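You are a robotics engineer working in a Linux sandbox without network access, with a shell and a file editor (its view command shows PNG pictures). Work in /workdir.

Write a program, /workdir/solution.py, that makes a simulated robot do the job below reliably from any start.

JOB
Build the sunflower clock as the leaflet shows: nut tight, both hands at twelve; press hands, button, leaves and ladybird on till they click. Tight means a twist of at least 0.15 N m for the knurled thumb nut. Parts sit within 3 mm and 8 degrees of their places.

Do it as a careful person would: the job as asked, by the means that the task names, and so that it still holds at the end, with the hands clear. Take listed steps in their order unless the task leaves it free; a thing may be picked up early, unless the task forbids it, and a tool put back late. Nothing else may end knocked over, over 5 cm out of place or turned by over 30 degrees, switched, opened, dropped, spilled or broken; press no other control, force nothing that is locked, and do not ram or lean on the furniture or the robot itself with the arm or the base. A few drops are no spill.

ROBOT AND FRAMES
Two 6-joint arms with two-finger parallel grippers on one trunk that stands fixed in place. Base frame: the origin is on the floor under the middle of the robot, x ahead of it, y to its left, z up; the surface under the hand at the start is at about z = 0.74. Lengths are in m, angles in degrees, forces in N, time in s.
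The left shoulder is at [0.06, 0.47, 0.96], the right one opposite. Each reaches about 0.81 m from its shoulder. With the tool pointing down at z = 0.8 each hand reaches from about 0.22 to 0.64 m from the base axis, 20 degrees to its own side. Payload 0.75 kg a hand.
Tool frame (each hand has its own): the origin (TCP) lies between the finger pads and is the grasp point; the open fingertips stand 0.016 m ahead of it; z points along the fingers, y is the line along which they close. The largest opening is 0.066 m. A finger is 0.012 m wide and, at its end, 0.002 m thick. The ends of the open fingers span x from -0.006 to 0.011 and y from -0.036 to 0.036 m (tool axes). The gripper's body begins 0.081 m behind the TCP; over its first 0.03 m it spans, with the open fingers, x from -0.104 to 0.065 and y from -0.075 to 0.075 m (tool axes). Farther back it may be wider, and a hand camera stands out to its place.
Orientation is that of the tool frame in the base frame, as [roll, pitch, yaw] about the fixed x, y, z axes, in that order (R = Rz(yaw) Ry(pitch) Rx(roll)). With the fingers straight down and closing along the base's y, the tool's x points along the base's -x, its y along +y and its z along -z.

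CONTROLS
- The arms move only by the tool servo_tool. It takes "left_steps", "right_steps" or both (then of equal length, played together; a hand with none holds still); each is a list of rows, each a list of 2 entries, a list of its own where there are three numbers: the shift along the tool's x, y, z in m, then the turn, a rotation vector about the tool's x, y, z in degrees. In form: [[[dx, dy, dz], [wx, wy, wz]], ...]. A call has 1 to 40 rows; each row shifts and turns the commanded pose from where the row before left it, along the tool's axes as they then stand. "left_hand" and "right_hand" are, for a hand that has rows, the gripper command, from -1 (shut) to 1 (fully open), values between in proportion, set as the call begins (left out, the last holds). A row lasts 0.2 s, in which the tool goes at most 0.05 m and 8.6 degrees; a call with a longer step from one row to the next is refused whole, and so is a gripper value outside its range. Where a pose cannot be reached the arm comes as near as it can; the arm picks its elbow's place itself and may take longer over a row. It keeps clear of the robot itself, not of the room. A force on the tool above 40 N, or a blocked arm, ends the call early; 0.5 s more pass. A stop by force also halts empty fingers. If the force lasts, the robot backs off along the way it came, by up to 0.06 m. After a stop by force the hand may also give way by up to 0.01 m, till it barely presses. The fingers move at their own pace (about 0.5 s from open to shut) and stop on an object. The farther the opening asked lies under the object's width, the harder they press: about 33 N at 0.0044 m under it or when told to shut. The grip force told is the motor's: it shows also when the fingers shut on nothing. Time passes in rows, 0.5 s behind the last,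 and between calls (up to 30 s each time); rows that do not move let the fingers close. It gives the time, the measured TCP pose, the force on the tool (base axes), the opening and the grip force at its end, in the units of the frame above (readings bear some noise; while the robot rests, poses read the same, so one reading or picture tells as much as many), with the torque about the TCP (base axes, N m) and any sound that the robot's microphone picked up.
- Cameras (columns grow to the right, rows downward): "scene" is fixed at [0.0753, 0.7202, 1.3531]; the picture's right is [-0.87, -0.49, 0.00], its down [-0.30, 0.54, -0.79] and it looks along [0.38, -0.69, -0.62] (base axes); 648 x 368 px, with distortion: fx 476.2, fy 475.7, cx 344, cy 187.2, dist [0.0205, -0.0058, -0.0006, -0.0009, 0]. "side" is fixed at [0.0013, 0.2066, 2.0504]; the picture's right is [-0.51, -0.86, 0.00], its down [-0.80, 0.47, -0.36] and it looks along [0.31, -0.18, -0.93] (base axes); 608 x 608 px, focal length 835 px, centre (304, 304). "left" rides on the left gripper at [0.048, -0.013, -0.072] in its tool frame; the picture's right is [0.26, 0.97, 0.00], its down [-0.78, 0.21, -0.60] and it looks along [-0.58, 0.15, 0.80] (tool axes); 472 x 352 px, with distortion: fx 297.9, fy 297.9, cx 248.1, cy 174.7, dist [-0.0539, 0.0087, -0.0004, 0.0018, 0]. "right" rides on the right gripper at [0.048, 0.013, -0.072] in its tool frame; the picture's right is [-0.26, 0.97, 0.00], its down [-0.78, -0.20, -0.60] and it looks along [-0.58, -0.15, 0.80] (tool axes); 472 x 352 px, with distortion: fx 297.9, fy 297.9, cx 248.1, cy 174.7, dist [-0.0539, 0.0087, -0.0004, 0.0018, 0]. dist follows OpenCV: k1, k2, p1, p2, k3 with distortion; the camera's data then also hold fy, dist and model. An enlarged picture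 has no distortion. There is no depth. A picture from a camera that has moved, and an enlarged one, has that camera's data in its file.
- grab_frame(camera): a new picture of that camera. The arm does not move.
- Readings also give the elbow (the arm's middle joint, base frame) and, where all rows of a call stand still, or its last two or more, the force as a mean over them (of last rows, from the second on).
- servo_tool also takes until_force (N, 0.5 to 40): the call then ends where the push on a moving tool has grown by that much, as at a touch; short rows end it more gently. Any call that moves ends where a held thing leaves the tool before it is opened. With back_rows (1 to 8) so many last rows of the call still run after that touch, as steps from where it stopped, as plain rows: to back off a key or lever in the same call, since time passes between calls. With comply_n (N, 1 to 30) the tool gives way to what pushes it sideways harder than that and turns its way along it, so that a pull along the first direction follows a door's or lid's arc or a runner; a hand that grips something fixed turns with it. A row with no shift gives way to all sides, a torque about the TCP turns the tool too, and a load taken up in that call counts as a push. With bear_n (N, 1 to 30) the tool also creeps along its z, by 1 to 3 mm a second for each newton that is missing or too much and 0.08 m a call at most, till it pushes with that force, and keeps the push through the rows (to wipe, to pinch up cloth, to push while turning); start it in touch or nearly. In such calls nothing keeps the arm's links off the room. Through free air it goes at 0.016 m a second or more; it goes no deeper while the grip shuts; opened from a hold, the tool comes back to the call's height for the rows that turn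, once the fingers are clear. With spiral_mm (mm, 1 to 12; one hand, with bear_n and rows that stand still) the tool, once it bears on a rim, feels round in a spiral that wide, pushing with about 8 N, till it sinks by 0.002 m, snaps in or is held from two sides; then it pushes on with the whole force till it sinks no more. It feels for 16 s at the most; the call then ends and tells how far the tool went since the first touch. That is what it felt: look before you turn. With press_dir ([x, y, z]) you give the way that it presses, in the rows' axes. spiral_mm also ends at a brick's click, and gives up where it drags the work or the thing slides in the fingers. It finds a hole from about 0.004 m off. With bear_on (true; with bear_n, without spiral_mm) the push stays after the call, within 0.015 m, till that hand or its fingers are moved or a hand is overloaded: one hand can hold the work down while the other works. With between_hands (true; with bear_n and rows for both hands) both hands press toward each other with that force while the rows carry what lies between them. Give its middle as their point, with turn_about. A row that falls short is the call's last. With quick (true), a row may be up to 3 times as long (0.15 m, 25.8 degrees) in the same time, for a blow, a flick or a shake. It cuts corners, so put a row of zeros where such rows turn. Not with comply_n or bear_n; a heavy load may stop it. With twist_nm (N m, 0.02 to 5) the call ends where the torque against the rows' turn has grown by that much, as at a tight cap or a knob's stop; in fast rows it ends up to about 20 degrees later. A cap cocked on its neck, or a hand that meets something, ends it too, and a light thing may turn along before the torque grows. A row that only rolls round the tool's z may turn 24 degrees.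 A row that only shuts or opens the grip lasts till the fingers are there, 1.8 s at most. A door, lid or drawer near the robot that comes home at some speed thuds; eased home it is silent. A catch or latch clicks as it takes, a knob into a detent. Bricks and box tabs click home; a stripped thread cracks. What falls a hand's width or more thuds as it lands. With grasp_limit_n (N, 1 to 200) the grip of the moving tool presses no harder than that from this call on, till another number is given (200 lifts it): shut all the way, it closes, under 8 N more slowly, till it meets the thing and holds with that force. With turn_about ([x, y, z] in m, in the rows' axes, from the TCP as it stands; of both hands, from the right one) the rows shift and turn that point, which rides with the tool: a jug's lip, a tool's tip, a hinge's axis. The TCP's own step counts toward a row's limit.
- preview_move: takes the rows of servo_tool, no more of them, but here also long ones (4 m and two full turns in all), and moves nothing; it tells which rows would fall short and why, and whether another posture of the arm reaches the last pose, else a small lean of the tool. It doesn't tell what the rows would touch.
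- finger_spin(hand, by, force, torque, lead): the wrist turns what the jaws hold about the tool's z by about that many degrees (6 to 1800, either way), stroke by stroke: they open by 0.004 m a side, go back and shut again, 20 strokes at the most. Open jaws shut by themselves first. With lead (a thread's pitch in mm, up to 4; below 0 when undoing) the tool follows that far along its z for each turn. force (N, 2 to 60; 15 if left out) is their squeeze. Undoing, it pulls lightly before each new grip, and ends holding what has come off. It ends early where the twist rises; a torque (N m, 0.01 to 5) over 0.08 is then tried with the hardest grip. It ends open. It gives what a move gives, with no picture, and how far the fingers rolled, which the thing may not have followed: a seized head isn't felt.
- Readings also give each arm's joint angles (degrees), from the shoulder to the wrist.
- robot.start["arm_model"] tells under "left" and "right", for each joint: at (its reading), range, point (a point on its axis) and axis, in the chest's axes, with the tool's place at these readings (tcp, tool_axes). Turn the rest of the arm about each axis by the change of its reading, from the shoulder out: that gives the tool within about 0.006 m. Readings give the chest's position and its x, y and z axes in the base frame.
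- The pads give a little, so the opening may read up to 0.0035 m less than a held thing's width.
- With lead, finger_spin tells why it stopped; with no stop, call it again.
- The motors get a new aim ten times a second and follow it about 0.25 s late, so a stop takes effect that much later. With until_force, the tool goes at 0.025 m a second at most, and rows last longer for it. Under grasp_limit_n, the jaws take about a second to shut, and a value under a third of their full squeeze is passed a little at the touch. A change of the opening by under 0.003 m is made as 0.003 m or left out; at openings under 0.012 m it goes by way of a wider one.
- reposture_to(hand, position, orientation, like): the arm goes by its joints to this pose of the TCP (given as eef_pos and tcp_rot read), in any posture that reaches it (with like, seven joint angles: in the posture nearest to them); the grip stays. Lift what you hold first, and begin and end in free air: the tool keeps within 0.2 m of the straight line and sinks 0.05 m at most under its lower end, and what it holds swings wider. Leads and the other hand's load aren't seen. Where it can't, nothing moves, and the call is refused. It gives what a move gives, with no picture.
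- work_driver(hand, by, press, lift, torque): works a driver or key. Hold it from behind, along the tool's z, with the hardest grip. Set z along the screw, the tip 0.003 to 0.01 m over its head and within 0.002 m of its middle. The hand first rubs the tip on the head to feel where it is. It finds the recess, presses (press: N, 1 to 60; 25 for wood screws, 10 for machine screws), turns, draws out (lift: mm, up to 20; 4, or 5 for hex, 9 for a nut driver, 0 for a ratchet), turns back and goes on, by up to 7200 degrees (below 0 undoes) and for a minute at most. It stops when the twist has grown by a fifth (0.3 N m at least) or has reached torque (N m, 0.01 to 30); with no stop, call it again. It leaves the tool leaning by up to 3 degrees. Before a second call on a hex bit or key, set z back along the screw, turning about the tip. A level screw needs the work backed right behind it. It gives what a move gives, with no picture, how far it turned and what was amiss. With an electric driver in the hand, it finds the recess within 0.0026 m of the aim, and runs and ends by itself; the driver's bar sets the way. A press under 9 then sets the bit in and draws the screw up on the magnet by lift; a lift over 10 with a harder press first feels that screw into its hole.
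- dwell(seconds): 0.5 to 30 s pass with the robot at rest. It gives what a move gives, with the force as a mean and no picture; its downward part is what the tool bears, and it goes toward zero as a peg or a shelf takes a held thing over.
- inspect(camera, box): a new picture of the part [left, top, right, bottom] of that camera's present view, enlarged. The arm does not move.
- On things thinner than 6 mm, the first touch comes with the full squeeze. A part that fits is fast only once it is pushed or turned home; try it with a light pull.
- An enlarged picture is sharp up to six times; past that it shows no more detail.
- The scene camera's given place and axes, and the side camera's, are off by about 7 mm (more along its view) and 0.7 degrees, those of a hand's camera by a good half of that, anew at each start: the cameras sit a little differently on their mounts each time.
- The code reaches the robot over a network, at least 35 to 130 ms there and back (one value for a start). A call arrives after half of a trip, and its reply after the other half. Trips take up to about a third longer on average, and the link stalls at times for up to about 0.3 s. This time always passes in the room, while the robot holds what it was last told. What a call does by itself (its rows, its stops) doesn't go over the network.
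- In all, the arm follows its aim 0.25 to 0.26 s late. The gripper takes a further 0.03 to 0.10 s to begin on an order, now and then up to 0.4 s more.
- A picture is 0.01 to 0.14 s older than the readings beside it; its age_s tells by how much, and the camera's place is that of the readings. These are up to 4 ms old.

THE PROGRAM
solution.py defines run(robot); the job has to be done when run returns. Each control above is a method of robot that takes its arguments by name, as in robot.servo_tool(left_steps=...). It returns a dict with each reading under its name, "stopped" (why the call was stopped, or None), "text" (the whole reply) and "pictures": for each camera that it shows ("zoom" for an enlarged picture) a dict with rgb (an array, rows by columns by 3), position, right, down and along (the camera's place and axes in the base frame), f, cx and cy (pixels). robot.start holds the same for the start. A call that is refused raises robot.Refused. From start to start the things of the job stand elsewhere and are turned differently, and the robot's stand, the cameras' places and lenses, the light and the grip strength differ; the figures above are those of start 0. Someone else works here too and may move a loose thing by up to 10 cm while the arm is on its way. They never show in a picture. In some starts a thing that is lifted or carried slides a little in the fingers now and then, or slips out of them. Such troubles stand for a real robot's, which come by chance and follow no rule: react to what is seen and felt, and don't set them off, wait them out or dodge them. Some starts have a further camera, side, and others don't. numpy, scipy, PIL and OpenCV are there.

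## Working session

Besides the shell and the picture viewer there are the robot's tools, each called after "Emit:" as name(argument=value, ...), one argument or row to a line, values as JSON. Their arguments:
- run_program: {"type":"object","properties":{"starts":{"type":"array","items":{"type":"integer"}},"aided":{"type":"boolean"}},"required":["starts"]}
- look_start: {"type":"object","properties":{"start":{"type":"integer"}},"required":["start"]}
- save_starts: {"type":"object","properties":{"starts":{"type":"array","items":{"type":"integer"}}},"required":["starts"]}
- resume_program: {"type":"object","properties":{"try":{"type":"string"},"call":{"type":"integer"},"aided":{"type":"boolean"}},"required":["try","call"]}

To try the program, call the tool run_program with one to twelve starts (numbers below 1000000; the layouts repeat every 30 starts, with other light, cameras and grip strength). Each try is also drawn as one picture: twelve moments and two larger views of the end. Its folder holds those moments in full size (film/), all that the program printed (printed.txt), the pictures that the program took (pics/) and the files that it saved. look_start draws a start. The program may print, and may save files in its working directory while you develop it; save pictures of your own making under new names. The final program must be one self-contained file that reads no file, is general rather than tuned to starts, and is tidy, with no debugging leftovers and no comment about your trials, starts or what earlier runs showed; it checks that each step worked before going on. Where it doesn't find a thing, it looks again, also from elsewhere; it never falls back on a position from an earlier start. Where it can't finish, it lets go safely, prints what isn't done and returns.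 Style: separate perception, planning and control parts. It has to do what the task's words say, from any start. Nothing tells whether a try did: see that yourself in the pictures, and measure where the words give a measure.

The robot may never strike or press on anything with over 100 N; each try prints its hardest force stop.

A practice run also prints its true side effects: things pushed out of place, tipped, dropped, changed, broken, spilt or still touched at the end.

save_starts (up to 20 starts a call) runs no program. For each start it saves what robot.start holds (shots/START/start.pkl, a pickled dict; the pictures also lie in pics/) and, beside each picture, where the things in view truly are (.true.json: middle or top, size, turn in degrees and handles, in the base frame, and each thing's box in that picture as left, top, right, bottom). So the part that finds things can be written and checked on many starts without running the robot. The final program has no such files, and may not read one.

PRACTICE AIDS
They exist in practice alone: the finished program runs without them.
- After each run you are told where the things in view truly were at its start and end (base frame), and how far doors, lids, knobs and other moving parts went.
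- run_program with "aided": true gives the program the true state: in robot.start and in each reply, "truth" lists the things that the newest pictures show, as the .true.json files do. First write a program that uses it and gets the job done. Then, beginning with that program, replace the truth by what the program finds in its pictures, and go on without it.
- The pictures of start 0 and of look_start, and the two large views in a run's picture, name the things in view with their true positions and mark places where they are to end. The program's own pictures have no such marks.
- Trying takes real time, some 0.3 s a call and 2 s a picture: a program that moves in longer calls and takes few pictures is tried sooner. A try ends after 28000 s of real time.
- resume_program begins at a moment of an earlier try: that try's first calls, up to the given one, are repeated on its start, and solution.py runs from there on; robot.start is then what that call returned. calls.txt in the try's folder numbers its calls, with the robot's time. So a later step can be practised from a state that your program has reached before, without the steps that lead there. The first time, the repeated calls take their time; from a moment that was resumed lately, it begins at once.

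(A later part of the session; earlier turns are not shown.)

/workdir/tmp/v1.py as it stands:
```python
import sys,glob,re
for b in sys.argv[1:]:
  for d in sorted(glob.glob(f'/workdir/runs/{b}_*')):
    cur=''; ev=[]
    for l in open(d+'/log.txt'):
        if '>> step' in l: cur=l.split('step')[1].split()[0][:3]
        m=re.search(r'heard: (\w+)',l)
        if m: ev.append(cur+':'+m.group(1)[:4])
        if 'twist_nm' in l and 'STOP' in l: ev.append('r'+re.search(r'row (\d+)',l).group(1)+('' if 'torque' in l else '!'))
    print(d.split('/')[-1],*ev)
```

Emit:
run_program(
  starts=[61,63,65,69,72,85,37,16],
  aided=true,
)

```text
start 61: the program ran to its end; ended at 3644 s after 3235 calls; force stops 0; side effects: none; picture: runs/039_start61/film.png
truly, at the start (base frame, m): clock stalk middle [0.364, 0.036, 0.787], turned -89.0 degrees; large petal ring middle [0.531, 0.193, 0.745], turned 11.0 degrees; numbered petal ring middle [0.523, -0.136, 0.745], turned -86.0 degrees; seed disc middle [0.317, 0.285, 0.746], turned 89.0 degrees; knurled thumb nut middle [0.305, -0.044, 0.745], turned -68.0 degrees; short hour hand middle [0.413, -0.206, 0.745], turned -12.0 degrees; long minute hand middle [0.264, -0.144, 0.745], turned 138.0 degrees; centre button middle [0.246, 0.167, 0.747], turned 95.0 degrees; leaf pair middle [0.339, 0.171, 0.746], turned -87.0 degrees; foam ladybird middle [0.468, 0.317, 0.749], turned -104.0 degrees
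truly, at the end (base frame, m): clock stalk middle [0.325, 0.062, 0.787], turned -156.0 degrees; large petal ring middle [0.531, 0.193, 0.745], turned 11.0 degrees; numbered petal ring middle [0.523, -0.136, 0.745], turned -86.0 degrees; seed disc middle [0.317, 0.285, 0.746], turned 89.0 degrees; knurled thumb nut middle [0.346, -0.134, 0.745], turned -79.0 degrees; short hour hand middle [0.355, -0.005, 0.814], turned -156.0 degrees; long minute hand middle [0.36, -0.016, 0.823], turned -156.0 degrees; centre button middle [0.349, 0.009, 0.836], turned -150.0 degrees; leaf pair middle [0.303, 0.111, 0.768], turned 24.0 degrees; foam ladybird middle [0.29, 0.141, 0.771], turned 3.0 degrees; spire middle [0.282, 0.435, 0.758], turned -90.0 degrees; lotus petal middle [0.458, -0.599, 0.788], turned -90.0 degrees; lotus petal middle [0.458, -0.675, 0.788], turned -90.0 degrees; onion dome middle [0.332, 0.505, 0.77], turned -90.0 degrees; lotus petal middle [0.458, -0.751, 0.788], turned -90.0 degrees; petal rack middle [0.497, -0.675, 0.753], turned -90.0 degrees
Setback: a move has ended early.
Setback: the hour hand is not home.
Setback: the hour hand is not home.
Setback: the hour hand is not home.
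Setback: the minute hand is not home.
Setback: the minute hand is not home.
Setback: the minute hand is not home.
A11 B11 C11 A11 B10>1 C11
calls 3235 real 3023 cpu 269

start 63: the program ran to its end; ended at 3470 s after 3174 calls; force stops 0; side effects: none; picture: runs/039_start63/film.png
truly, at the start (base frame, m): clock stalk middle [0.373, 0.063, 0.787], turned -95.0 degrees; large petal ring middle [0.411, 0.26, 0.745], turned 81.0 degrees; numbered petal ring middle [0.491, -0.115, 0.745], turned 167.0 degrees; seed disc middle [0.554, 0.093, 0.746], turned 77.0 degrees; knurled thumb nut middle [0.347, -0.049, 0.745], turned -138.0 degrees; short hour hand middle [0.303, -0.127, 0.745], turned -10.0 degrees; long minute hand middle [0.291, -0.206, 0.745], turned 133.0 degrees; centre button middle [0.285, -0.028, 0.747], turned 41.0 degrees; leaf pair middle [0.238, 0.227, 0.746], turned -108.0 degrees; foam ladybird middle [0.302, 0.392, 0.749], turned 83.0 degrees; spire middle [0.282, 0.435, 0.758], turned -90.0 degrees
truly, at the end (base frame, m): clock stalk middle [0.317, 0.044, 0.787], turned -167.0 degrees; large petal ring middle [0.411, 0.26, 0.745], turned 81.0 degrees; numbered petal ring middle [0.491, -0.115, 0.745], turned 167.0 degrees; seed disc middle [0.554, 0.093, 0.746], turned 77.0 degrees; knurled thumb nut middle [0.368, -0.123, 0.745], turned -145.0 degrees; short hour hand middle [0.333, -0.028, 0.814], turned -168.0 degrees; long minute hand middle [0.336, -0.039, 0.823], turned -168.0 degrees; centre button middle [0.33, -0.012, 0.836], turned 35.0 degrees; leaf pair middle [0.305, 0.097, 0.768], turned -168.0 degrees; foam ladybird middle [0.298, 0.129, 0.771], turned 93.0 degrees; spire middle [0.282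, 0.435, 0.758], turned -90.0 degrees; lotus petal middle [0.458, -0.599, 0.788], turned -90.0 degrees; lotus petal middle [0.458, -0.675, 0.788], turned -90.0 degrees; onion dome middle [0.332, 0.505, 0.77], turned -90.0 degrees; lotus petal middle [0.458, -0.751, 0.788], turned -90.0 degrees; petal rack middle [0.497, -0.675, 0.753], turned -90.0 degrees
Setback: the hour hand is not home.
Setback: the hour hand is not home.
Setback: the hour hand is not home.
Setback: the minute hand is not home.
Setback: the minute hand is not home.
Setback: the minute hand is not home.
A11 B11 C11 A11 B11 C11
calls 3174 real 2869 cpu 238

start 65: the program ran to its end; ended at 3538 s after 3346 calls; force stops 0; side effects: none; picture: runs/039_start65/film.png
truly, at the start (base frame, m): clock stalk middle [0.349, 0.015, 0.787], turned -89.0 degrees; large petal ring middle [0.476, 0.231, 0.745], turned -103.0 degrees; numbered petal ring middle [0.511, -0.22, 0.745], turned 65.0 degrees; seed disc middle [0.518, -0.037, 0.746], turned -109.0 degrees; knurled thumb nut middle [0.251, -0.077, 0.745], turned 17.0 degrees; short hour hand middle [0.273, -0.151, 0.745], turned -28.0 degrees; long minute hand middle [0.334, -0.251, 0.745], turned -166.0 degrees; centre button middle [0.341, -0.107, 0.747], turned 56.0 degrees; leaf pair middle [0.278, 0.272, 0.746], turned 56.0 degrees; foam ladybird middle [0.325, 0.128, 0.749], turned 11.0 degrees; spire middle [0.282, 0.385, 0.758], turned -90.0 degrees
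truly, at the end (base frame, m): clock stalk middle [0.312, 0.058, 0.787], turned -163.0 degrees; large petal ring middle [0.476, 0.231, 0.745], turned -103.0 degrees; numbered petal ring middle [0.511, -0.22, 0.745], turned 65.0 degrees; seed disc middle [0.518, -0.037, 0.746], turned -109.0 degrees; knurled thumb nut middle [0.251, -0.077, 0.745], turned 17.0 degrees; short hour hand middle [0.335, -0.012, 0.814], turned -161.0 degrees; long minute hand middle [0.338, -0.023, 0.823], turned -162.0 degrees; centre button middle [0.329, 0.003, 0.836], turned -16.0 degrees; leaf pair middle [0.296, 0.11, 0.768], turned 16.0 degrees; foam ladybird middle [0.287, 0.14, 0.771], turned 94.0 degrees; spire middle [0.282, 0.385, 0.758], turned -90.0 degrees; onion dome middle [0.332, 0.455, 0.77], turned -90.0 degrees; flower urn middle [0.287, 0.535, 0.776], turned -90.0 degrees; pavilion roof middle [0.482, 0.445, 0.763], turned -86.0 degrees; pavilion floor middle [0.427, 0.67, 0.754], turned -90.0 degrees
Setback: the hour hand is not home.
Setback: the hour hand is not home.
Setback: the hour hand is not home.
Setback: the minute hand is not home.
Setback: the minute hand is not home.
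Setback: the minute hand is not home.
A11 B10>1 C10>1 A10>1 B10>1 C10>1
calls 3346 real 2932 cpu 265

start 69: the program ran to its end; ended at 3322 s after 3159 calls; force stops 0; side effects: none; picture: runs/039_start69/film.png
truly, at the start (base frame, m): clock stalk middle [0.359, 0.074, 0.787], turned -101.0 degrees; large petal ring middle [0.457, 0.265, 0.745], turned 57.0 degrees; numbered petal ring middle [0.409, -0.279, 0.745], turned -165.0 degrees; seed disc middle [0.436, -0.122, 0.746], turned -81.0 degrees; knurled thumb nut middle [0.427, -0.055, 0.745], turned -77.0 degrees; short hour hand middle [0.257, -0.043, 0.745], turned 167.0 degrees; long minute hand middle [0.254, -0.148, 0.745], turned -171.0 degrees; centre button middle [0.313, -0.042, 0.747], turned -95.0 degrees; leaf pair middle [0.262, 0.272, 0.746], turned 88.0 degrees; foam ladybird middle [0.527, 0.02, 0.749], turned -23.0 degrees; spire middle [0.282, 0.435, 0.758], turned -90.0 degrees
truly, at the end (base frame, m): clock stalk middle [0.316, 0.055, 0.787], turned -154.0 degrees; large petal ring middle [0.457, 0.265, 0.745], turned 57.0 degrees; numbered petal ring middle [0.409, -0.279, 0.745], turned -165.0 degrees; seed disc middle [0.436, -0.122, 0.746], turned -81.0 degrees; knurled thumb nut middle [0.427, -0.055, 0.745], turned -77.0 degrees; short hour hand middle [0.349, -0.011, 0.814], turned -150.0 degrees; long minute hand middle [0.352, -0.022, 0.823], turned -156.0 degrees; centre button middle [0.341, 0.003, 0.836], turned 7.0 degrees; leaf pair middle [0.292, 0.104, 0.768], turned -156.0 degrees; foam ladybird middle [0.279, 0.133, 0.771], turned -127.0 degrees; spire middle [0.282, 0.435, 0.758], turned -90.0 degrees; lotus petal middle [0.458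, -0.599, 0.788], turned -90.0 degrees; lotus petal middle [0.458, -0.675, 0.788], turned -90.0 degrees; onion dome middle [0.332, 0.505, 0.77], turned -90.0 degrees; lotus petal middle [0.458, -0.751, 0.788], turned -90.0 degrees; lotus petal middle [0.578, -0.633, 0.788], turned -90.0 degrees
Setback: the hour hand is not home.
Setback: the hour hand is not home.
Setback: the hour hand is not home.
Setback: the minute hand is not home.
Setback: the minute hand is not home.
Setback: the minute hand is not home.
A10>1 B11 C11 A11 B11 C11
calls 3159 real 2775 cpu 238

start 72: the program ran to its end; ended at 2929 s after 2808 calls; force stops 0; side effects: sc stalk is still touched; picture: runs/039_start72/film.png
truly, at the start (base frame, m): clock stalk middle [0.379, 0.221, 0.787], turned -72.0 degrees; large petal ring middle [0.544, 0.407, 0.745], turned 80.0 degrees; numbered petal ring middle [0.529, 0.025, 0.745], turned -149.0 degrees; seed disc middle [0.547, 0.22, 0.746], turned 180.0 degrees; knurled thumb nut middle [0.297, 0.038, 0.745], turned -46.0 degrees; short hour hand middle [0.311, -0.101, 0.745], turned -61.0 degrees; long minute hand middle [0.252, -0.105, 0.745], turned 179.0 degrees; centre button middle [0.231, 0.179, 0.747], turned -17.0 degrees; leaf pair middle [0.265, 0.39, 0.746], turned -112.0 degrees; foam ladybird middle [0.357, 0.395, 0.749], turned 53.0 degrees; spire middle [0.282, 0.535, 0.758], turned -90.0 degrees; onion dome middle [0.332, 0.605, 0.77], turned -90.0 degrees; pavilion roof middle [0.482, 0.595, 0.763], turned -86.0 degrees
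truly, at the end (base frame, m): clock stalk middle [0.31, 0.071, 0.787], turned -163.0 degrees; large petal ring middle [0.544, 0.407, 0.745], turned 80.0 degrees; numbered petal ring middle [0.529, 0.025, 0.745], turned -149.0 degrees; seed disc middle [0.547, 0.22, 0.746], turned 180.0 degrees; knurled thumb nut middle [0.357, 0.132, 0.745], turned -33.0 degrees; short hour hand middle [0.333, 0.002, 0.814], turned -155.0 degrees; long minute hand middle [0.334, -0.01, 0.823], turned -163.0 degrees; centre button middle [0.327, 0.016, 0.836], turned 107.0 degrees; leaf pair middle [0.293, 0.123, 0.768], turned -164.0 degrees; foam ladybird middle [0.284, 0.154, 0.771], turned 132.0 degrees; lotus petal middle [0.458, -0.499, 0.788], turned -90.0 degrees; lotus petal middle [0.458, -0.575, 0.788], turned -90.0 degrees; lotus petal middle [0.458, -0.651, 0.788], turned -90.0 degrees; petal rack middle [0.497, -0.575, 0.753], turned -90.0 degrees; lotus petal middle [0.578, -0.533, 0.788], turned -90.0 degrees; spire middle [0.282, 0.535, 0.758], turned -90.0 degrees
Setback: the hour hand is not home.
Setback: the hour hand is not home.
Setback: the hour hand is not home.
Setback: the minute hand is not home.
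Setback: the minute hand is not home.
Setback: the minute hand is not home.
^^^^^^^^^^^^^^^^^^^
  File "solution.py", line 1924, in require
    raise Setback(complaint)
<run_path>.Setback: the fingers have missed the ladybird

calls 2808 real 2465 cpu 224

start 85: the program ran to its end; ended at 3229 s after 3151 calls; force stops 0; side effects: none; picture: runs/039_start85/film.png
truly, at the start (base frame, m): clock stalk middle [0.407, -0.027, 0.787], turned -92.0 degrees; large petal ring middle [0.5, 0.204, 0.745], turned -99.0 degrees; numbered petal ring middle [0.5, -0.237, 0.745], turned -96.0 degrees; seed disc middle [0.645, -0.049, 0.746], turned -100.0 degrees; knurled thumb nut middle [0.352, -0.115, 0.745], turned 31.0 degrees; short hour hand middle [0.322, -0.231, 0.745], turned -18.0 degrees; long minute hand middle [0.359, -0.321, 0.745], turned -26.0 degrees; centre button middle [0.561, -0.119, 0.747], turned 13.0 degrees; leaf pair middle [0.346, 0.139, 0.746], turned -91.0 degrees; foam ladybird middle [0.505, 0.075, 0.749], turned -33.0 degrees; spire middle [0.332, 0.335, 0.758], turned -90.0 degrees; onion dome middle [0.382, 0.405, 0.77], turned -90.0 degrees; pavilion roof middle [0.532, 0.395, 0.763], turned -86.0 degrees; lotus petal middle [0.508, -0.699, 0.788], turned -90.0 degrees
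truly, at the end (base frame, m): clock stalk middle [0.338, 0.053, 0.787], turned -166.0 degrees; large petal ring middle [0.5, 0.204, 0.745], turned -99.0 degrees; numbered petal ring middle [0.5, -0.237, 0.745], turned -96.0 degrees; seed disc middle [0.645, -0.049, 0.746], turned -100.0 degrees; knurled thumb nut middle [0.352, -0.115, 0.745], turned 31.0 degrees; short hour hand middle [0.356, -0.018, 0.814], turned -163.0 degrees; long minute hand middle [0.358, -0.03, 0.823], turned -167.0 degrees; centre button middle [0.352, -0.003, 0.836], turned -76.0 degrees; leaf pair middle [0.325, 0.106, 0.768], turned 14.0 degrees; foam ladybird middle [0.317, 0.137, 0.771], turned 118.0 degrees; spire middle [0.332, 0.335, 0.758], turned -90.0 degrees; onion dome middle [0.382, 0.405, 0.77], turned -90.0 degrees; pavilion roof middle [0.532, 0.395, 0.763], turned -86.0 degrees; flower urn middle [0.337, 0.485, 0.776], turned -90.0 degrees; lotus petal middle [0.508, -0.699, 0.788], turned -90.0 degrees; lotus petal middle [0.508, -0.775, 0.788], turned -90.0 degrees
Setback: the hour hand is not home.
Setback: the hour hand is not home.
Setback: the hour hand is not home.
Setback: the minute hand is not home.
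Setback: the minute hand is not home.
Setback: the minute hand is not home.
A11 B11 C11 A11 B11 C11
calls 3151 real 2777 cpu 254

start 37: the program ran to its end; ended at 3362 s after 3089 calls; force stops 0; side effects: none; picture: runs/039_start37/film.png
truly, at the start (base frame, m): clock stalk middle [0.348, 0.106, 0.787], turned -170.0 degrees; large petal ring middle [0.56, 0.266, 0.745], turned -20.0 degrees; numbered petal ring middle [0.602, -0.112, 0.745], turned -90.0 degrees; seed disc middle [0.618, 0.087, 0.746], turned -34.0 degrees; knurled thumb nut middle [0.477, -0.05, 0.745], turned -68.0 degrees; short hour hand middle [0.344, -0.04, 0.745], turned -55.0 degrees; long minute hand middle [0.458, -0.203, 0.745], turned 39.0 degrees; centre button middle [0.405, -0.108, 0.747], turned -128.0 degrees; leaf pair middle [0.348, 0.343, 0.746], turned -4.0 degrees; foam ladybird middle [0.464, 0.059, 0.749], turned -110.0 degrees; spire middle [0.332, 0.435, 0.758], turned -90.0 degrees; onion dome middle [0.382, 0.505, 0.77], turned -90.0 degrees
truly, at the end (base frame, m): clock stalk middle [0.342, 0.062, 0.787], turned -156.0 degrees; large petal ring middle [0.56, 0.266, 0.745], turned -20.0 degrees; numbered petal ring middle [0.602, -0.112, 0.745], turned -90.0 degrees; seed disc middle [0.618, 0.087, 0.746], turned -34.0 degrees; knurled thumb nut middle [0.477, -0.05, 0.745], turned -68.0 degrees; short hour hand middle [0.372, -0.005, 0.814], turned -154.0 degrees; long minute hand middle [0.376, -0.016, 0.823], turned -157.0 degrees; centre button middle [0.365, 0.009, 0.836], turned 128.0 degrees; leaf pair middle [0.319, 0.111, 0.768], turned -157.0 degrees; foam ladybird middle [0.306, 0.141, 0.771], turned 132.0 degrees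; spire middle [0.332, 0.435, 0.758], turned -90.0 degrees; lotus petal middle [0.508, -0.599, 0.788], turned -90.0 degrees; lotus petal middle [0.508, -0.675, 0.788], turned -90.0 degrees; onion dome middle [0.382, 0.505, 0.77], turned -90.0 degrees; lotus petal middle [0.508, -0.751, 0.788], turned -90.0 degrees; pavilion roof middle [0.532, 0.495, 0.763], turned -86.0 degrees
Setback: the hour hand is not home.
Setback: the hour hand is not home.
Setback: the hour hand is not home.
Setback: the minute hand is not home.
Setback: the minute hand is not home.
Setback: the minute hand is not home.
A11 B11 C11 A11 B11 C11
calls 3089 real 2758 cpu 234

start 16: the program ran to its end; ended at 3015 s after 2970 calls; force stops 0; side effects: none; picture: runs/039_start16/film.png
truly, at the start (base frame, m): clock stalk middle [0.402, 0.109, 0.787], turned -83.0 degrees; large petal ring middle [0.525, 0.365, 0.745], turned 63.0 degrees; numbered petal ring middle [0.508, -0.074, 0.745], turned 74.0 degrees; seed disc middle [0.37, 0.294, 0.746], turned -91.0 degrees; knurled thumb nut middle [0.319, 0.003, 0.745], turned 36.0 degrees; short hour hand middle [0.248, -0.011, 0.745], turned 100.0 degrees; long minute hand middle [0.266, -0.104, 0.745], turned -42.0 degrees; centre button middle [0.374, -0.062, 0.747], turned 163.0 degrees; leaf pair middle [0.258, 0.324, 0.746], turned -97.0 degrees; foam ladybird middle [0.358, 0.234, 0.749], turned 120.0 degrees; spire middle [0.282, 0.535, 0.758], turned -90.0 degrees; onion dome middle [0.332, 0.605, 0.77], turned -90.0 degrees; pavilion roof middle [0.482, 0.595, 0.763], turned -86.0 degrees; leaflet middle [0.767, 0.102, 0.873], turned -94.0 degrees
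truly, at the end (base frame, m): clock stalk middle [0.322, 0.067, 0.787], turned -164.0 degrees; large petal ring middle [0.525, 0.365, 0.745], turned 63.0 degrees; numbered petal ring middle [0.508, -0.074, 0.745], turned 74.0 degrees; seed disc middle [0.37, 0.294, 0.746], turned -91.0 degrees; knurled thumb nut middle [0.328, -0.111, 0.745], turned 27.0 degrees; short hour hand middle [0.342, -0.004, 0.814], turned -167.0 degrees; long minute hand middle [0.346, -0.015, 0.823], turned -163.0 degrees; centre button middle [0.338, 0.012, 0.836], turned 173.0 degrees; leaf pair middle [0.307, 0.119, 0.768], turned 15.0 degrees; foam ladybird middle [0.298, 0.15, 0.771], turned -127.0 degrees; lotus petal middle [0.458, -0.499, 0.788], turned -90.0 degrees; lotus petal middle [0.458, -0.575, 0.788], turned -90.0 degrees; lotus petal middle [0.458, -0.651, 0.788], turned -90.0 degrees; petal rack middle [0.497, -0.575, 0.753], turned -90.0 degrees; lotus petal middle [0.578, -0.533, 0.788], turned -90.0 degrees; spire middle [0.282, 0.535, 0.758], turned -90.0 degrees
Setback: the hour hand is not home.
Setback: the hour hand is not home.
Setback: the hour hand is not home.
Setback: the minute hand is not home.
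Setback: the minute hand is not home.
Setback: the minute hand is not home.
A11 B11 C11 A11 B11 C11
calls 2970 real 2576 cpu 223
```

```bash
cd /workdir; ls; ls src; wc -l src/*; python3 tmp/v1.py 039 | head -60
```

```text
__pycache__
dev
old
pics
runs
shots
solution.py
src
start0
tmp
00_head.py
10_kit.py
20_track.py
22_colour.py
25_scene.py
30_kin.py
35_plan.py
40_arm.py
50_job.py
   257 src/00_head.py
   197 src/10_kit.py
   316 src/20_track.py
   127 src/22_colour.py
   397 src/25_scene.py
    75 src/30_kin.py
   298 src/35_plan.py
   244 src/40_arm.py
   524 src/50_job.py
  2435 total
039_start16 but:snap lea:snap lad:snap
039_start37 but:snap lea:snap lad:snap
039_start61 but:snap lea:snap lad:snap lad:pop lad:snap lad:pop lad:snap
039_start63 but:snap lea:snap lad:snap
039_start65 but:snap lea:snap lad:snap lad:pop lad:snap lad:pop lad:snap lad:pop lad:snap lad:pop lad:snap lad:pop lad:snap
039_start69 but:snap lea:snap lad:snap lad:pop lad:snap
039_start72 but:snap lea:snap lad:snap
039_start85 but:snap lea:snap lad:snap
```

```bash
cd /workdir; cat src/50_job.py
```

```text
# =============================================================================
# Control: finding, carrying and setting down
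# =============================================================================

class Setback(Exception):
    """A step has not worked; the text says how."""


def require(condition, complaint):
    if not condition:
        raise Setback(complaint)


class Handler:
    """Finds the parts, and moves them about on the table."""
    REST = (0.30, 0.50, 1.05)
    VIEWPOINTS = ([(0.40, 0.28, 1.03), (0.22, 0.30, 1.03), (0.22, 0.10, 1.03), (0.38, 0.12, 1.03),
                   (0.42, 0.18, 0.97, 90), (0.28, 0.06, 0.93, 20), (0.24, 0.20, 1.03, 60)],
                  [(0.30, 0.38, 1.03), (0.30, 0.20, 1.03, -30), (0.42, 0.05, 1.03), (0.20, 0.02, 1.03),
                   (0.30, 0.25, 1.0, 60)])
    SOFT_GRIP = 14

    def __init__(self, robot):
        self.ear = Ear()
        self.arms = [Arm(robot, side, self.ear) for side in ('left', 'right')]
        self.scene = Scene(self.arms)
        self.planner = None
        self.origins = {}

    def other(self, arm):
        return self.arms[arm is self.arms[0]]

    def calibrate(self, arm):
        for gap, slack in ((FULL_OPENING, 4), (25 * MM, 1)):
            arm.set_gap(gap)
            self.scene.calibrate(arm, slack)

    def tour(self, viewpoints, look):
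        for arm in self.arms:
            for viewpoint in viewpoints:
                arm.glide(Planner.viewpoint(arm, *viewpoint))
                look(arm)
            arm.glide(Planner.viewpoint(arm, *self.REST))

    def survey(self):
        """Looks for all loose parts afresh. While one is in doubt it looks on top of the others, and from elsewhere."""
        scene = self.scene
        for arm in self.arms:
            self.rest(arm)
            arm.set_gap(FULL_OPENING)
        scene.forget_loose()
        looks = (scene.spot, scene.spot_aloft) if self.planner else (scene.spot,)
        for viewpoints, look in itertools.product(self.VIEWPOINTS, looks):
            if scene.doubtful():
                self.tour(viewpoints, look)
        require(scene.stalk.certainty, 'the stalk is not to be seen')
        scene.biases_known = True
        scene.map_strangers()
        scene.review_clock()
        self.planner = self.planner or Planner(scene)

    def travel(self, arm, goal, load=None):
        arm.rebase(arm.joints + arm.lead)
        arm.reset(arm.bias)
        arm.follow(self.planner.way(arm, goal, load))
        require(not arm.reply['stopped'] and norm(arm.pose[:3, 3] - goal[:3, 3]) < 0.03, 'a move has ended early')

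    def rest(self, arm):
        goal = Planner.viewpoint(arm, *self.REST)
        if self.planner is None:
            arm.glide(goal)
        elif norm(arm.pose[:3, 3] - goal[:3, 3]) > 0.05:
            self.travel(arm, goal)

    def sight(self, arm, part, doubt):
        return self.scene.sight(arm, part, doubt) or self.scene.sight(arm, part, 2.5 * doubt)

    def approach(self, part, move):
        """Brings the open fingers to their place at a resting part."""
        arm, name = move.arm, part.kind.name
        self.rest(self.other(arm))
        self.travel(arm, backed(part.pose @ move.hold, 0.07))
        arm.set_gap(opening_for(move.pinch))
        require(self.sight(arm, part, 10 * MM) and self.scene.keeps_turn(arm, part), f'the {name} is not where it was')
        arm.settle(backed(part.pose @ move.hold, 0.022), FINGERTIPS, 2 * MM, 5 * MM)
        require(self.sight(arm, part, 3 * MM), f'the {name} is lost from sight')
        for _ in range(4):
            arm.settle(part.pose @ move.hold, FINGERTIPS, 0.9 * MM, MM)
            self.sight(arm, part, 2 * MM)
            error = apply(inverse(part.pose @ move.hold) @ arm.pose, FINGERTIPS) - FINGERTIPS
            if np.abs(error).max() < 1.3 * MM:
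                break

    def take(self, part, move, force=None):
        """Closes the fingers on a resting part."""
        arm = move.arm
        self.approach(part, move)
        arm.grip(force or (self.SOFT_GRIP if move.pinch.width > 45 else 200))
        require(-6 < arm.gap / MM - move.pinch.width < 3, f'the fingers have missed the {part.kind.name}')
        self.scene.sight(arm, part, 3 * MM, tool_slack=floating(0.1, 0.05))
        self.origins[part] = replace(move, hold=inverse(part.pose) @ arm.pose, goal=part.pose)
        part.frame.attach(arm.tool)

    def holds(self, arm, part):
        return arm.gap / MM > 0.6 * self.origins[part].pinch.width

    def check_hold(self, arm, part):
        """Measures the part in the fingers, where it may have slid."""
        require(self.holds(arm, part), f'the {part.kind.name} has slipped out')
        require(any(self.scene.sight_held(arm, part, doubt * MM) for doubt in (2, 6)), f'the {part.kind.name} has slid')

    def pick(self, part, move):
        self.take(part, move)
        move.arm.glide(shifted(move.arm.pose, 0.03 * UP))
        self.check_hold(move.arm, part)

    def set_down(self, part, move):
        arm = move.arm
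        arm.glide(shifted(move.goal @ inverse(part.frame.local), -0.004 * UP), 0.3, free=False)
        arm.set_gap(opening_for(move.pinch))
        part.lay_flat()
        arm.glide(shifted(backed(arm.pose, 0.04), 0.01 * UP))

    def shift(self, part, move):
        """Carries the part to the goal; the stalk is slid there once it bears other parts."""
        require(move, f'there is no way to move the {part.kind.name}')
        if self.scene.riding(part.frame):
            self.take(part, move)
        else:
            self.pick(part, move)
            self.travel(move.arm, shifted(move.goal @ inverse(part.frame.local), 0.02 * UP), part)
            self.check_hold(move.arm, part)
        self.set_down(part, move)
        require(self.sight(move.arm, part, 6 * MM), f'the {part.kind.name} does not lie where it was put')

    def relay(self, part):
        """Moves the part to a place from which it can be built in, or nearer to that."""
        move = self.planner.parking(part, may_displace=part.radius > 0.05)
        require(move, f'there is no place for the {part.kind.name}')
        covered = footprint(part.kind, move.goal)
        for other in self.planner.waiting():
            if other is not part and self.planner.gap(other, covered) < 5 * MM:
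                self.shift(other, self.planner.parking(other, [covered]))
        self.shift(part, move)

    def make_room(self, margin):
        for part in self.planner.waiting():
            if is_aloft(part.pose) or self.planner.gap(part, clock_footprint(self.planner.site, part.kind)) < margin:
                self.relay(part)

    def place_stalk(self, kind):
        """Sees to it that the stalk lies where the hands can do that step, with room for the clock."""
        planner, stalk = self.planner, self.scene.stalk
        for _ in range(4):
            if planner.stalk_is_handy(kind):
                break
            planner.choose_site()
            self.make_room(planner.CLOCK_MARGIN)
            move = planner.transfer(stalk, [planner.site], (0, 15, 25, 33))
            if self.scene.riding(stalk.frame) or (move and move.cost < 14):
                self.shift(stalk, move)
            else:
                self.relay(stalk)
        require(planner.stalk_is_handy(kind), 'the stalk lies out of reach')
        planner.site = stalk.pose
        self.make_room(planner.CLOCK_MARGIN / 2)

    def post_lookout(self, arm, part, busy):
        """Brings the hand to where it sees the part's seat from the side, clear of the other hand's poses."""
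        target = apply(self.scene.stalk.pose @ part.kind.seat_pose(), 0.015 * UP)
        arm.set_gap(FULL_OPENING)
        self.travel(arm, self.planner.lookout(arm, target, [self.other(arm).pose, *busy]))
        self.scene.sight(arm, self.scene.stalk, 6 * MM, lying(0.5, 0.3))

    def inspect_seat(self, part):
        """Measures a part that was left on its post from both sides; returns whether it is seated."""
        for arm in self.arms:
            self.post_lookout(arm, part, [])
        if not self.scene.find_on_post(self.arms, part):
            part.forget()
            raise Setback(f'the {part.kind.name} is not on its post')
        return part.check_seat(self.ear.clicked)

    def stays_on_post(self, arm, part):
        """Whether a part that the hand has brought is threaded on its post, and is not to be taken off again."""
        if part is self.scene.stalk:
            return False
        from_table = self.origins[part].goal[2, 3] < TABLE_Z + 6 * MM
        gate = part.kind.gates[-1] if from_table and self.holds(arm, part) else part.kind.tip
        return self.scene.is_past(part, gate * MM)

    def let_go(self, arm):
        """Frees the hand: a part that is on its post or on the table stays there, any other goes back to where it lay."""
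        for part in self.scene.riding(arm.tool):
            origin = self.origins[part]
            if self.stays_on_post(arm, part):
                part.frame.attach(self.scene.stalk.frame)
            elif not self.holds(arm, part):
                part.forget()
            elif part.pose[2, 3] < TABLE_Z + 6 * MM:
                part.lay_flat()
            else:
                part.frame.local = inverse(origin.hold)
                arm.follow(self.planner.way(arm, shifted(origin.goal @ origin.hold, 0.02 * UP), part))
                self.set_down(part, origin)
        arm.set_gap(min(arm.gap + 10 * MM, FULL_OPENING))
        arm.glide(shifted(arm.pose, UP * max(TABLE_Z + 0.14 - arm.pose[2, 3], 0)))


# =============================================================================
# Control: putting a part on its post
# =============================================================================

class Fitting:
    """One hand brings a part to its seat on the stalk while the other looks on from the side."""
    PRESSES = (20, 26, 30)

    def __init__(self, handler, part, move):
        self.handler, self.scene, self.stalk, self.ear = handler, handler.scene, handler.scene.stalk, handler.ear
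        self.part, self.kind, self.move = part, part.kind, move
        self.arm, self.observer = move.arm, handler.other(move.arm)
        self.seat = inverse(self.stalk.pose) @ move.goal

    def offset(self):
        """Where the part is from its seat."""
        return step_between(self.stalk.pose @ self.seat, self.part.pose)

    def height(self):
        return self.seat[2, 3] + self.offset()[2]

    def hole(self):
        """The foot of the part's hole in the tool's frame."""
        return self.part.frame.local[:3, 3]

    def hover(self, height):
        """The tool's pose that has the part over its seat, at that height on the stalk."""
        return self.stalk.pose @ shifted(self.seat, (height - self.seat[2, 3]) * UP) @ inverse(self.part.frame.local)

    def miss(self):
        """The sideways shift that brings the hole onto the post's axis."""
        return apply(self.hover(self.height()), self.hole()) - self.part.pose[:3, 3]

    def guesses(self, doubt):
        """Other ways in which the part may sit in the hand: swung about the fingertips, or along the line of sight."""
        held = self.part.frame.local
        if self.kind in (RING, DIAL):
            return [pose_of(FINGERTIPS, turn((0, angle * DEG, 0))) @ pose_of(-FINGERTIPS) @ held
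                    for angle in (np.arange(-12, 12, 2.5) if doubt > 1 else (2, -2, -4, -6))]
        away = unit(self.hole() - self.arm.camera.local[:3, 3])
        return [shifted(held, depth * MM * away) for depth in ((1.7, -1.7, 3.5, -3.5) if doubt > 1 else ())]

    def look(self, doubts=(0.4, 2)):
        """Measures the part against the clock; a hand that has lost the clock from sight looks for it again."""
        arms = (self.arm, self.observer)
        for doubt in doubts:
            witnesses = self.scene.watch(arms, self.part, floating(doubt, 2 * doubt), self.guesses(doubt))
            if len(witnesses) == 2 and witnesses[self.arm] > 0.55:
                break
            for arm in set(arms).difference(witnesses):
                self.scene.sight(arm, self.stalk, 12 * MM, lying(0.5, 0.3) if witnesses else None)
        yaw = yaw_of(inverse(self.stalk.pose @ self.seat) @ self.part.pose)
        self.seat = self.seat @ flat_pose(0, 0, 0, yaw - self.kind.misturn(yaw))
        require(self.handler.holds(self.arm, self.part), f'the {self.kind.name} has slipped out')
        require(witnesses or self.ear.clicked, f'the {self.kind.name} is lost from sight')

    def run(self):
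        handler, part, arm = self.handler, self.part, self.arm
        if part.loose:
            handler.pick(part, self.move)
            handler.travel(arm, self.hover((self.kind.tip + 18) * MM), part)
            handler.check_hold(arm, part)
            require(handler.sight(arm, self.stalk, 10 * MM), 'the stalk is not where it was')
        else:
            handler.take(part, self.move)
        handler.post_lookout(self.observer, part, [self.hover(self.seat[2, 3])])
        self.look((2, 3))
        for gate in self.kind.gates:
            self.pass_gate(gate * MM)
        self.lower()
        if self.kind.clicks and not self.ear.clicked:
            self.press_home()
        self.release()

    def pass_gate(self, gate):
        """Takes the part down past a tip or a shoulder of the post, feeling for the hole where it is nearly in."""
        dipped = False
        for _ in range(8):
            if self.scene.is_past(self.part, gate):
                return
            dipped = not (dipped and norm(self.miss()) < 1.8 * MM)
            if dipped:
                self.aim(gate)
                self.arm.dip(self.hole(), self.height() - gate + 6 * MM, free=False)
            else:
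                self.arm.dip(self.hole(), self.height() - gate + 5 * MM, free=False)
                self.arm.feel(self.hole(), self.miss(), 1.5 * MM, self.height() - gate + 2 * MM)
            self.look()
        require(self.scene.is_past(self.part, gate), f'the {self.kind.name} does not go on')

    def aim(self, gate):
        """Brings the hole just above the gate, to where a dip of the arm takes it through."""
        for _ in range(5):
            above, way = self.height() - gate, self.arm.dip_way(self.hole())
            lands_off = norm((self.miss() - above * way)[:2])
            on_target = 0.5 * MM < above < 8 * MM and lands_off < 0.8 * MM and norm(self.offset()[3:]) < 2.5 * DEG
            if on_target or self.scene.is_past(self.part, gate):
                return
            if above < MM:
                self.arm.dip(self.hole(), above - 3 * MM)
            goal = shifted(self.hover(gate), -(6 if above > 10 * MM else 3) * MM * way)
            self.arm.settle(goal, self.hole(), 0.6 * MM, 1.8 * MM)
            self.look()

    def lower(self):
        """Takes the part down bit by bit till it rests, and turns it the right way."""
        rest, last_gate = self.kind.rest * MM, self.kind.gates[-1] * MM
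        for _ in range(4):
            if self.height() < rest + 2.5 * MM and abs(self.offset()[5]) < 1.5 * DEG:
                return
            self.arm.glide(self.hover(self.height() - np.clip(self.height() - rest + 2 * MM, 0, 10 * MM)), 0.25, free=False)
            self.look()
            require(self.scene.is_past(self.part, last_gate + MM), f'the {self.kind.name} does not go down')

    def square_up(self):
        """Grips a hub anew if it sits askew between the fingers, as it would turn under the press."""
        part, arm, square = self.part, self.arm, self.kind.pinches[0]
        bearing = yaw_of(inverse(part.pose) @ arm.pose @ HANGING)
        skew = wrap(bearing - square.bearing * DEG, np.pi)
        if self.kind.has_hub and abs(skew) > 4 * DEG:
            part.frame.attach(self.stalk.frame)
            arm.set_gap(opening_for(square))
            arm.settle(part.pose @ hold_of(replace(square, bearing=(bearing - skew) / DEG), 0), FINGERTIPS, MM, MM)
            arm.grip()
            part.frame.attach(arm.tool)
            self.look((2, 3))
            self.lower()

    def press_home(self):
        self.square_up()
        for force in self.PRESSES:
            if not self.ear.clicked:
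                self.arm.press(force)
                self.look()

    def release(self):
        """Lets go, and measures where the part has come to rest."""
        self.part.frame.attach(self.stalk.frame)
        self.arm.set_gap((self.move.pinch.width + 8) * MM)
        self.arm.glide(shifted(self.arm.pose, 0.03 * UP), 0.5)
        self.scene.find_on_post((self.arm, self.observer), self.part)
        self.part.check_seat(self.ear.clicked)

    def push_from_above(self):
        """Presses on top of a part that lies right but is not clicked. Without a grip, nothing pulls it out again."""
        arm, kind = self.arm, self.kind
        top = Pinch(0, 0, kind.solids[0].top / MM + 3, self.move.pinch.bearing, self.move.pinch.width)
        self.handler.approach(self.part, replace(self.move, pinch=top, hold=hold_of(top, 0)))
        arm.set_gap(8 * MM if kind.has_hub else 0)
        arm.dip(FINGERTIPS, 4 * MM, free=False)
        for force in self.PRESSES:
            if not self.ear.clicked:
                arm.press(force)
        arm.glide(shifted(arm.pose, 0.03 * UP), 0.5)


# =============================================================================
# Control: running the nut down
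# =============================================================================

class Tightening:
    """One hand holds the stalk by its stem, and the other turns the nut, stroke by stroke."""
    STROKES = 24
    SWING = 135 * DEG
    TWISTS = (0.25, 0.25, 0.25, 0.25, 0.22, 0.2, 0.18)

    def __init__(self, handler):
        self.handler, self.scene = handler, handler.scene
        self.stalk, self.nut = self.scene.stalk, self.scene.parts[NUT]
        stem = apply(self.stalk.pose, np.array([STEM_END.x, STEM_END.y, 0]) * MM)
        self.holder, self.turner = sorted(handler.arms, key=lambda arm: norm(arm.kinematics.shoulder - stem))

    def look(self):
        arms, nut = (self.turner, self.holder), self.nut
        for _ in range(2):
            if self.scene.watch(arms, nut, [0.3, 0.3, 1, 0.3, 0.3, 5]):
                nut.frame.anchor = nut.on_post(NUT.seat[2] * MM + np.clip(self.gap(), 0, NUT.thread * MM))
                return
            for arm in arms:
                self.scene.sight(arm, self.stalk, 10 * MM)
        raise Setback('the thumb nut is lost from sight')

    def gap(self):
        """How far the nut is from the disc."""
        return self.nut.frame.local[2, 3] - NUT.seat[2] * MM

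    def round_nut(self, yaw):
        """The tool's pose that has the nut between the fingertips."""
        hold = hold_of(Pinch(0, 0, max(3 - self.gap() / MM, 1.5), 0, 26), 0)
        return flat_pose(*self.nut.pose[:3, 3], yaw) @ hold

    def centre(self):
        turner = self.turner
        for _ in range(3):
            self.look()
            goal = self.round_nut(yaw_of(turner.pose @ HANGING))
            miss = norm(apply(goal, FINGERTIPS) - apply(turner.pose, FINGERTIPS))
            turner.settle(goal, FINGERTIPS, MM, 1.2 * MM)
            if miss < 5 * MM:
                return

    def stroke(self, twist):
        """Turns the nut as far as the wrist goes; returns whether that twist has stopped it almost at once."""
        turner = self.turner
        turner.roll_to(-self.SWING)
        self.centre()
        turner.grip()
        if turner.gap > 20 * MM:
            turner.roll_to(self.SWING, twist_nm=twist)
        stopped = turner.gap > 20 * MM and 'torque' in (turner.reply['stopped'] or '')
        turner.set_gap(40 * MM)
        return stopped and turner.joints[5] < 45 * DEG - self.SWING

    def run_down(self):
        """Turns the nut till it is tight. Once it is down, less twist is asked by and by, as the fingers may slip."""
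        twists = list(self.TWISTS)
        for _ in range(self.STROKES):
            if self.stroke(twists[0]) and self.gap() < 1.5 * MM:
                return
            if self.gap() < 0.7 * MM:
                twists = twists[1:] or twists
        raise Setback('the thumb nut does not get tight')

    def run(self):
        handler, holder, turner = self.handler, self.holder, self.turner
        handler.take(self.stalk, Move(0, holder, STEM_END, hold_of(STEM_END, 42)), handler.SOFT_GRIP)
        facing = bearing_of(turner.kinematics.shoulder - self.nut.pose[:3, 3])
        handler.travel(turner, shifted(self.round_nut(facing), 0.06 * UP))
        turner.set_gap(40 * MM)
        require(self.scene.sight(turner, self.stalk, 6 * MM, lying(0.5, 0.3)), 'the stalk is not where it was')
        turner.settle(shifted(self.round_nut(facing), 0.015 * UP), FINGERTIPS, 2 * MM, 4 * MM)
        self.run_down()
        self.nut.frame.local = self.nut.frame.anchor = self.nut.on_post(NUT.seat[2] * MM)
        for arm in (turner, holder):
            handler.let_go(arm)


# =============================================================================
# Control: the job
# =============================================================================

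class Job:
    SETBACKS = 14

    def __init__(self, robot):
        self.troubles = (Setback, robot.Refused)
        self.handler = Handler(robot)
        self.scene = self.handler.scene
        self.tight = False

    def undone(self):
        return [kind for kind in STEPS if not self.scene.parts[kind].seated or (kind is NUT and not self.tight)]

    def build_in(self, part):
        handler = self.handler
        require(part.certainty, f'the {part.kind.name} is not to be seen')
        for attempt in range(4):
            move = handler.planner.mounting(part)
            if not part.loose or (move and move.cost < 7 + 2 * attempt):
                break
            handler.relay(part)
        for _ in range(4):
            if part.seated or (not part.loose and handler.inspect_seat(part)):
                return
            move = handler.planner.mounting(part)
            require(move, f'the {part.kind.name} lies out of reach')
            if not part.loose and part.kind.clicks and part.lies_right(3):
                Fitting(handler, part, move).push_from_above()
            else:
                Fitting(handler, part, move).run()
        require(part.seated, f'the {part.kind.name} is not home')

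    def step(self, kind):
        part = self.scene.parts[kind]
        self.handler.place_stalk(kind)
        if part.seated:
            Tightening(self.handler).run()
            self.tight = True
        else:
            self.build_in(part)
        self.handler.ear.clicked = False

    def attempt(self, action, *arguments):
        """Runs the action; returns whether it went well, and says so if it did not."""
        try:
            action(*arguments)
        except self.troubles as trouble:
            print(f'Setback: {trouble}.')
            return False
        return True

    def build(self):
        self.handler.survey()
        while self.undone():
            self.step(self.undone()[0])

    def run(self):
        handler = self.handler
        for arm in handler.arms:
            self.attempt(handler.calibrate, arm)
        for _ in range(self.SETBACKS):
            if self.attempt(self.build):
                break
            for arm in handler.arms:
                self.attempt(handler.let_go, arm)
        for arm in handler.arms:
            self.attempt(handler.rest, arm)
        undone = ', '.join(kind.name for kind in self.undone())
        print(f'Not done: {undone}.' if undone else 'The clock is built.')


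def run(robot):
    Job(robot).run()
```

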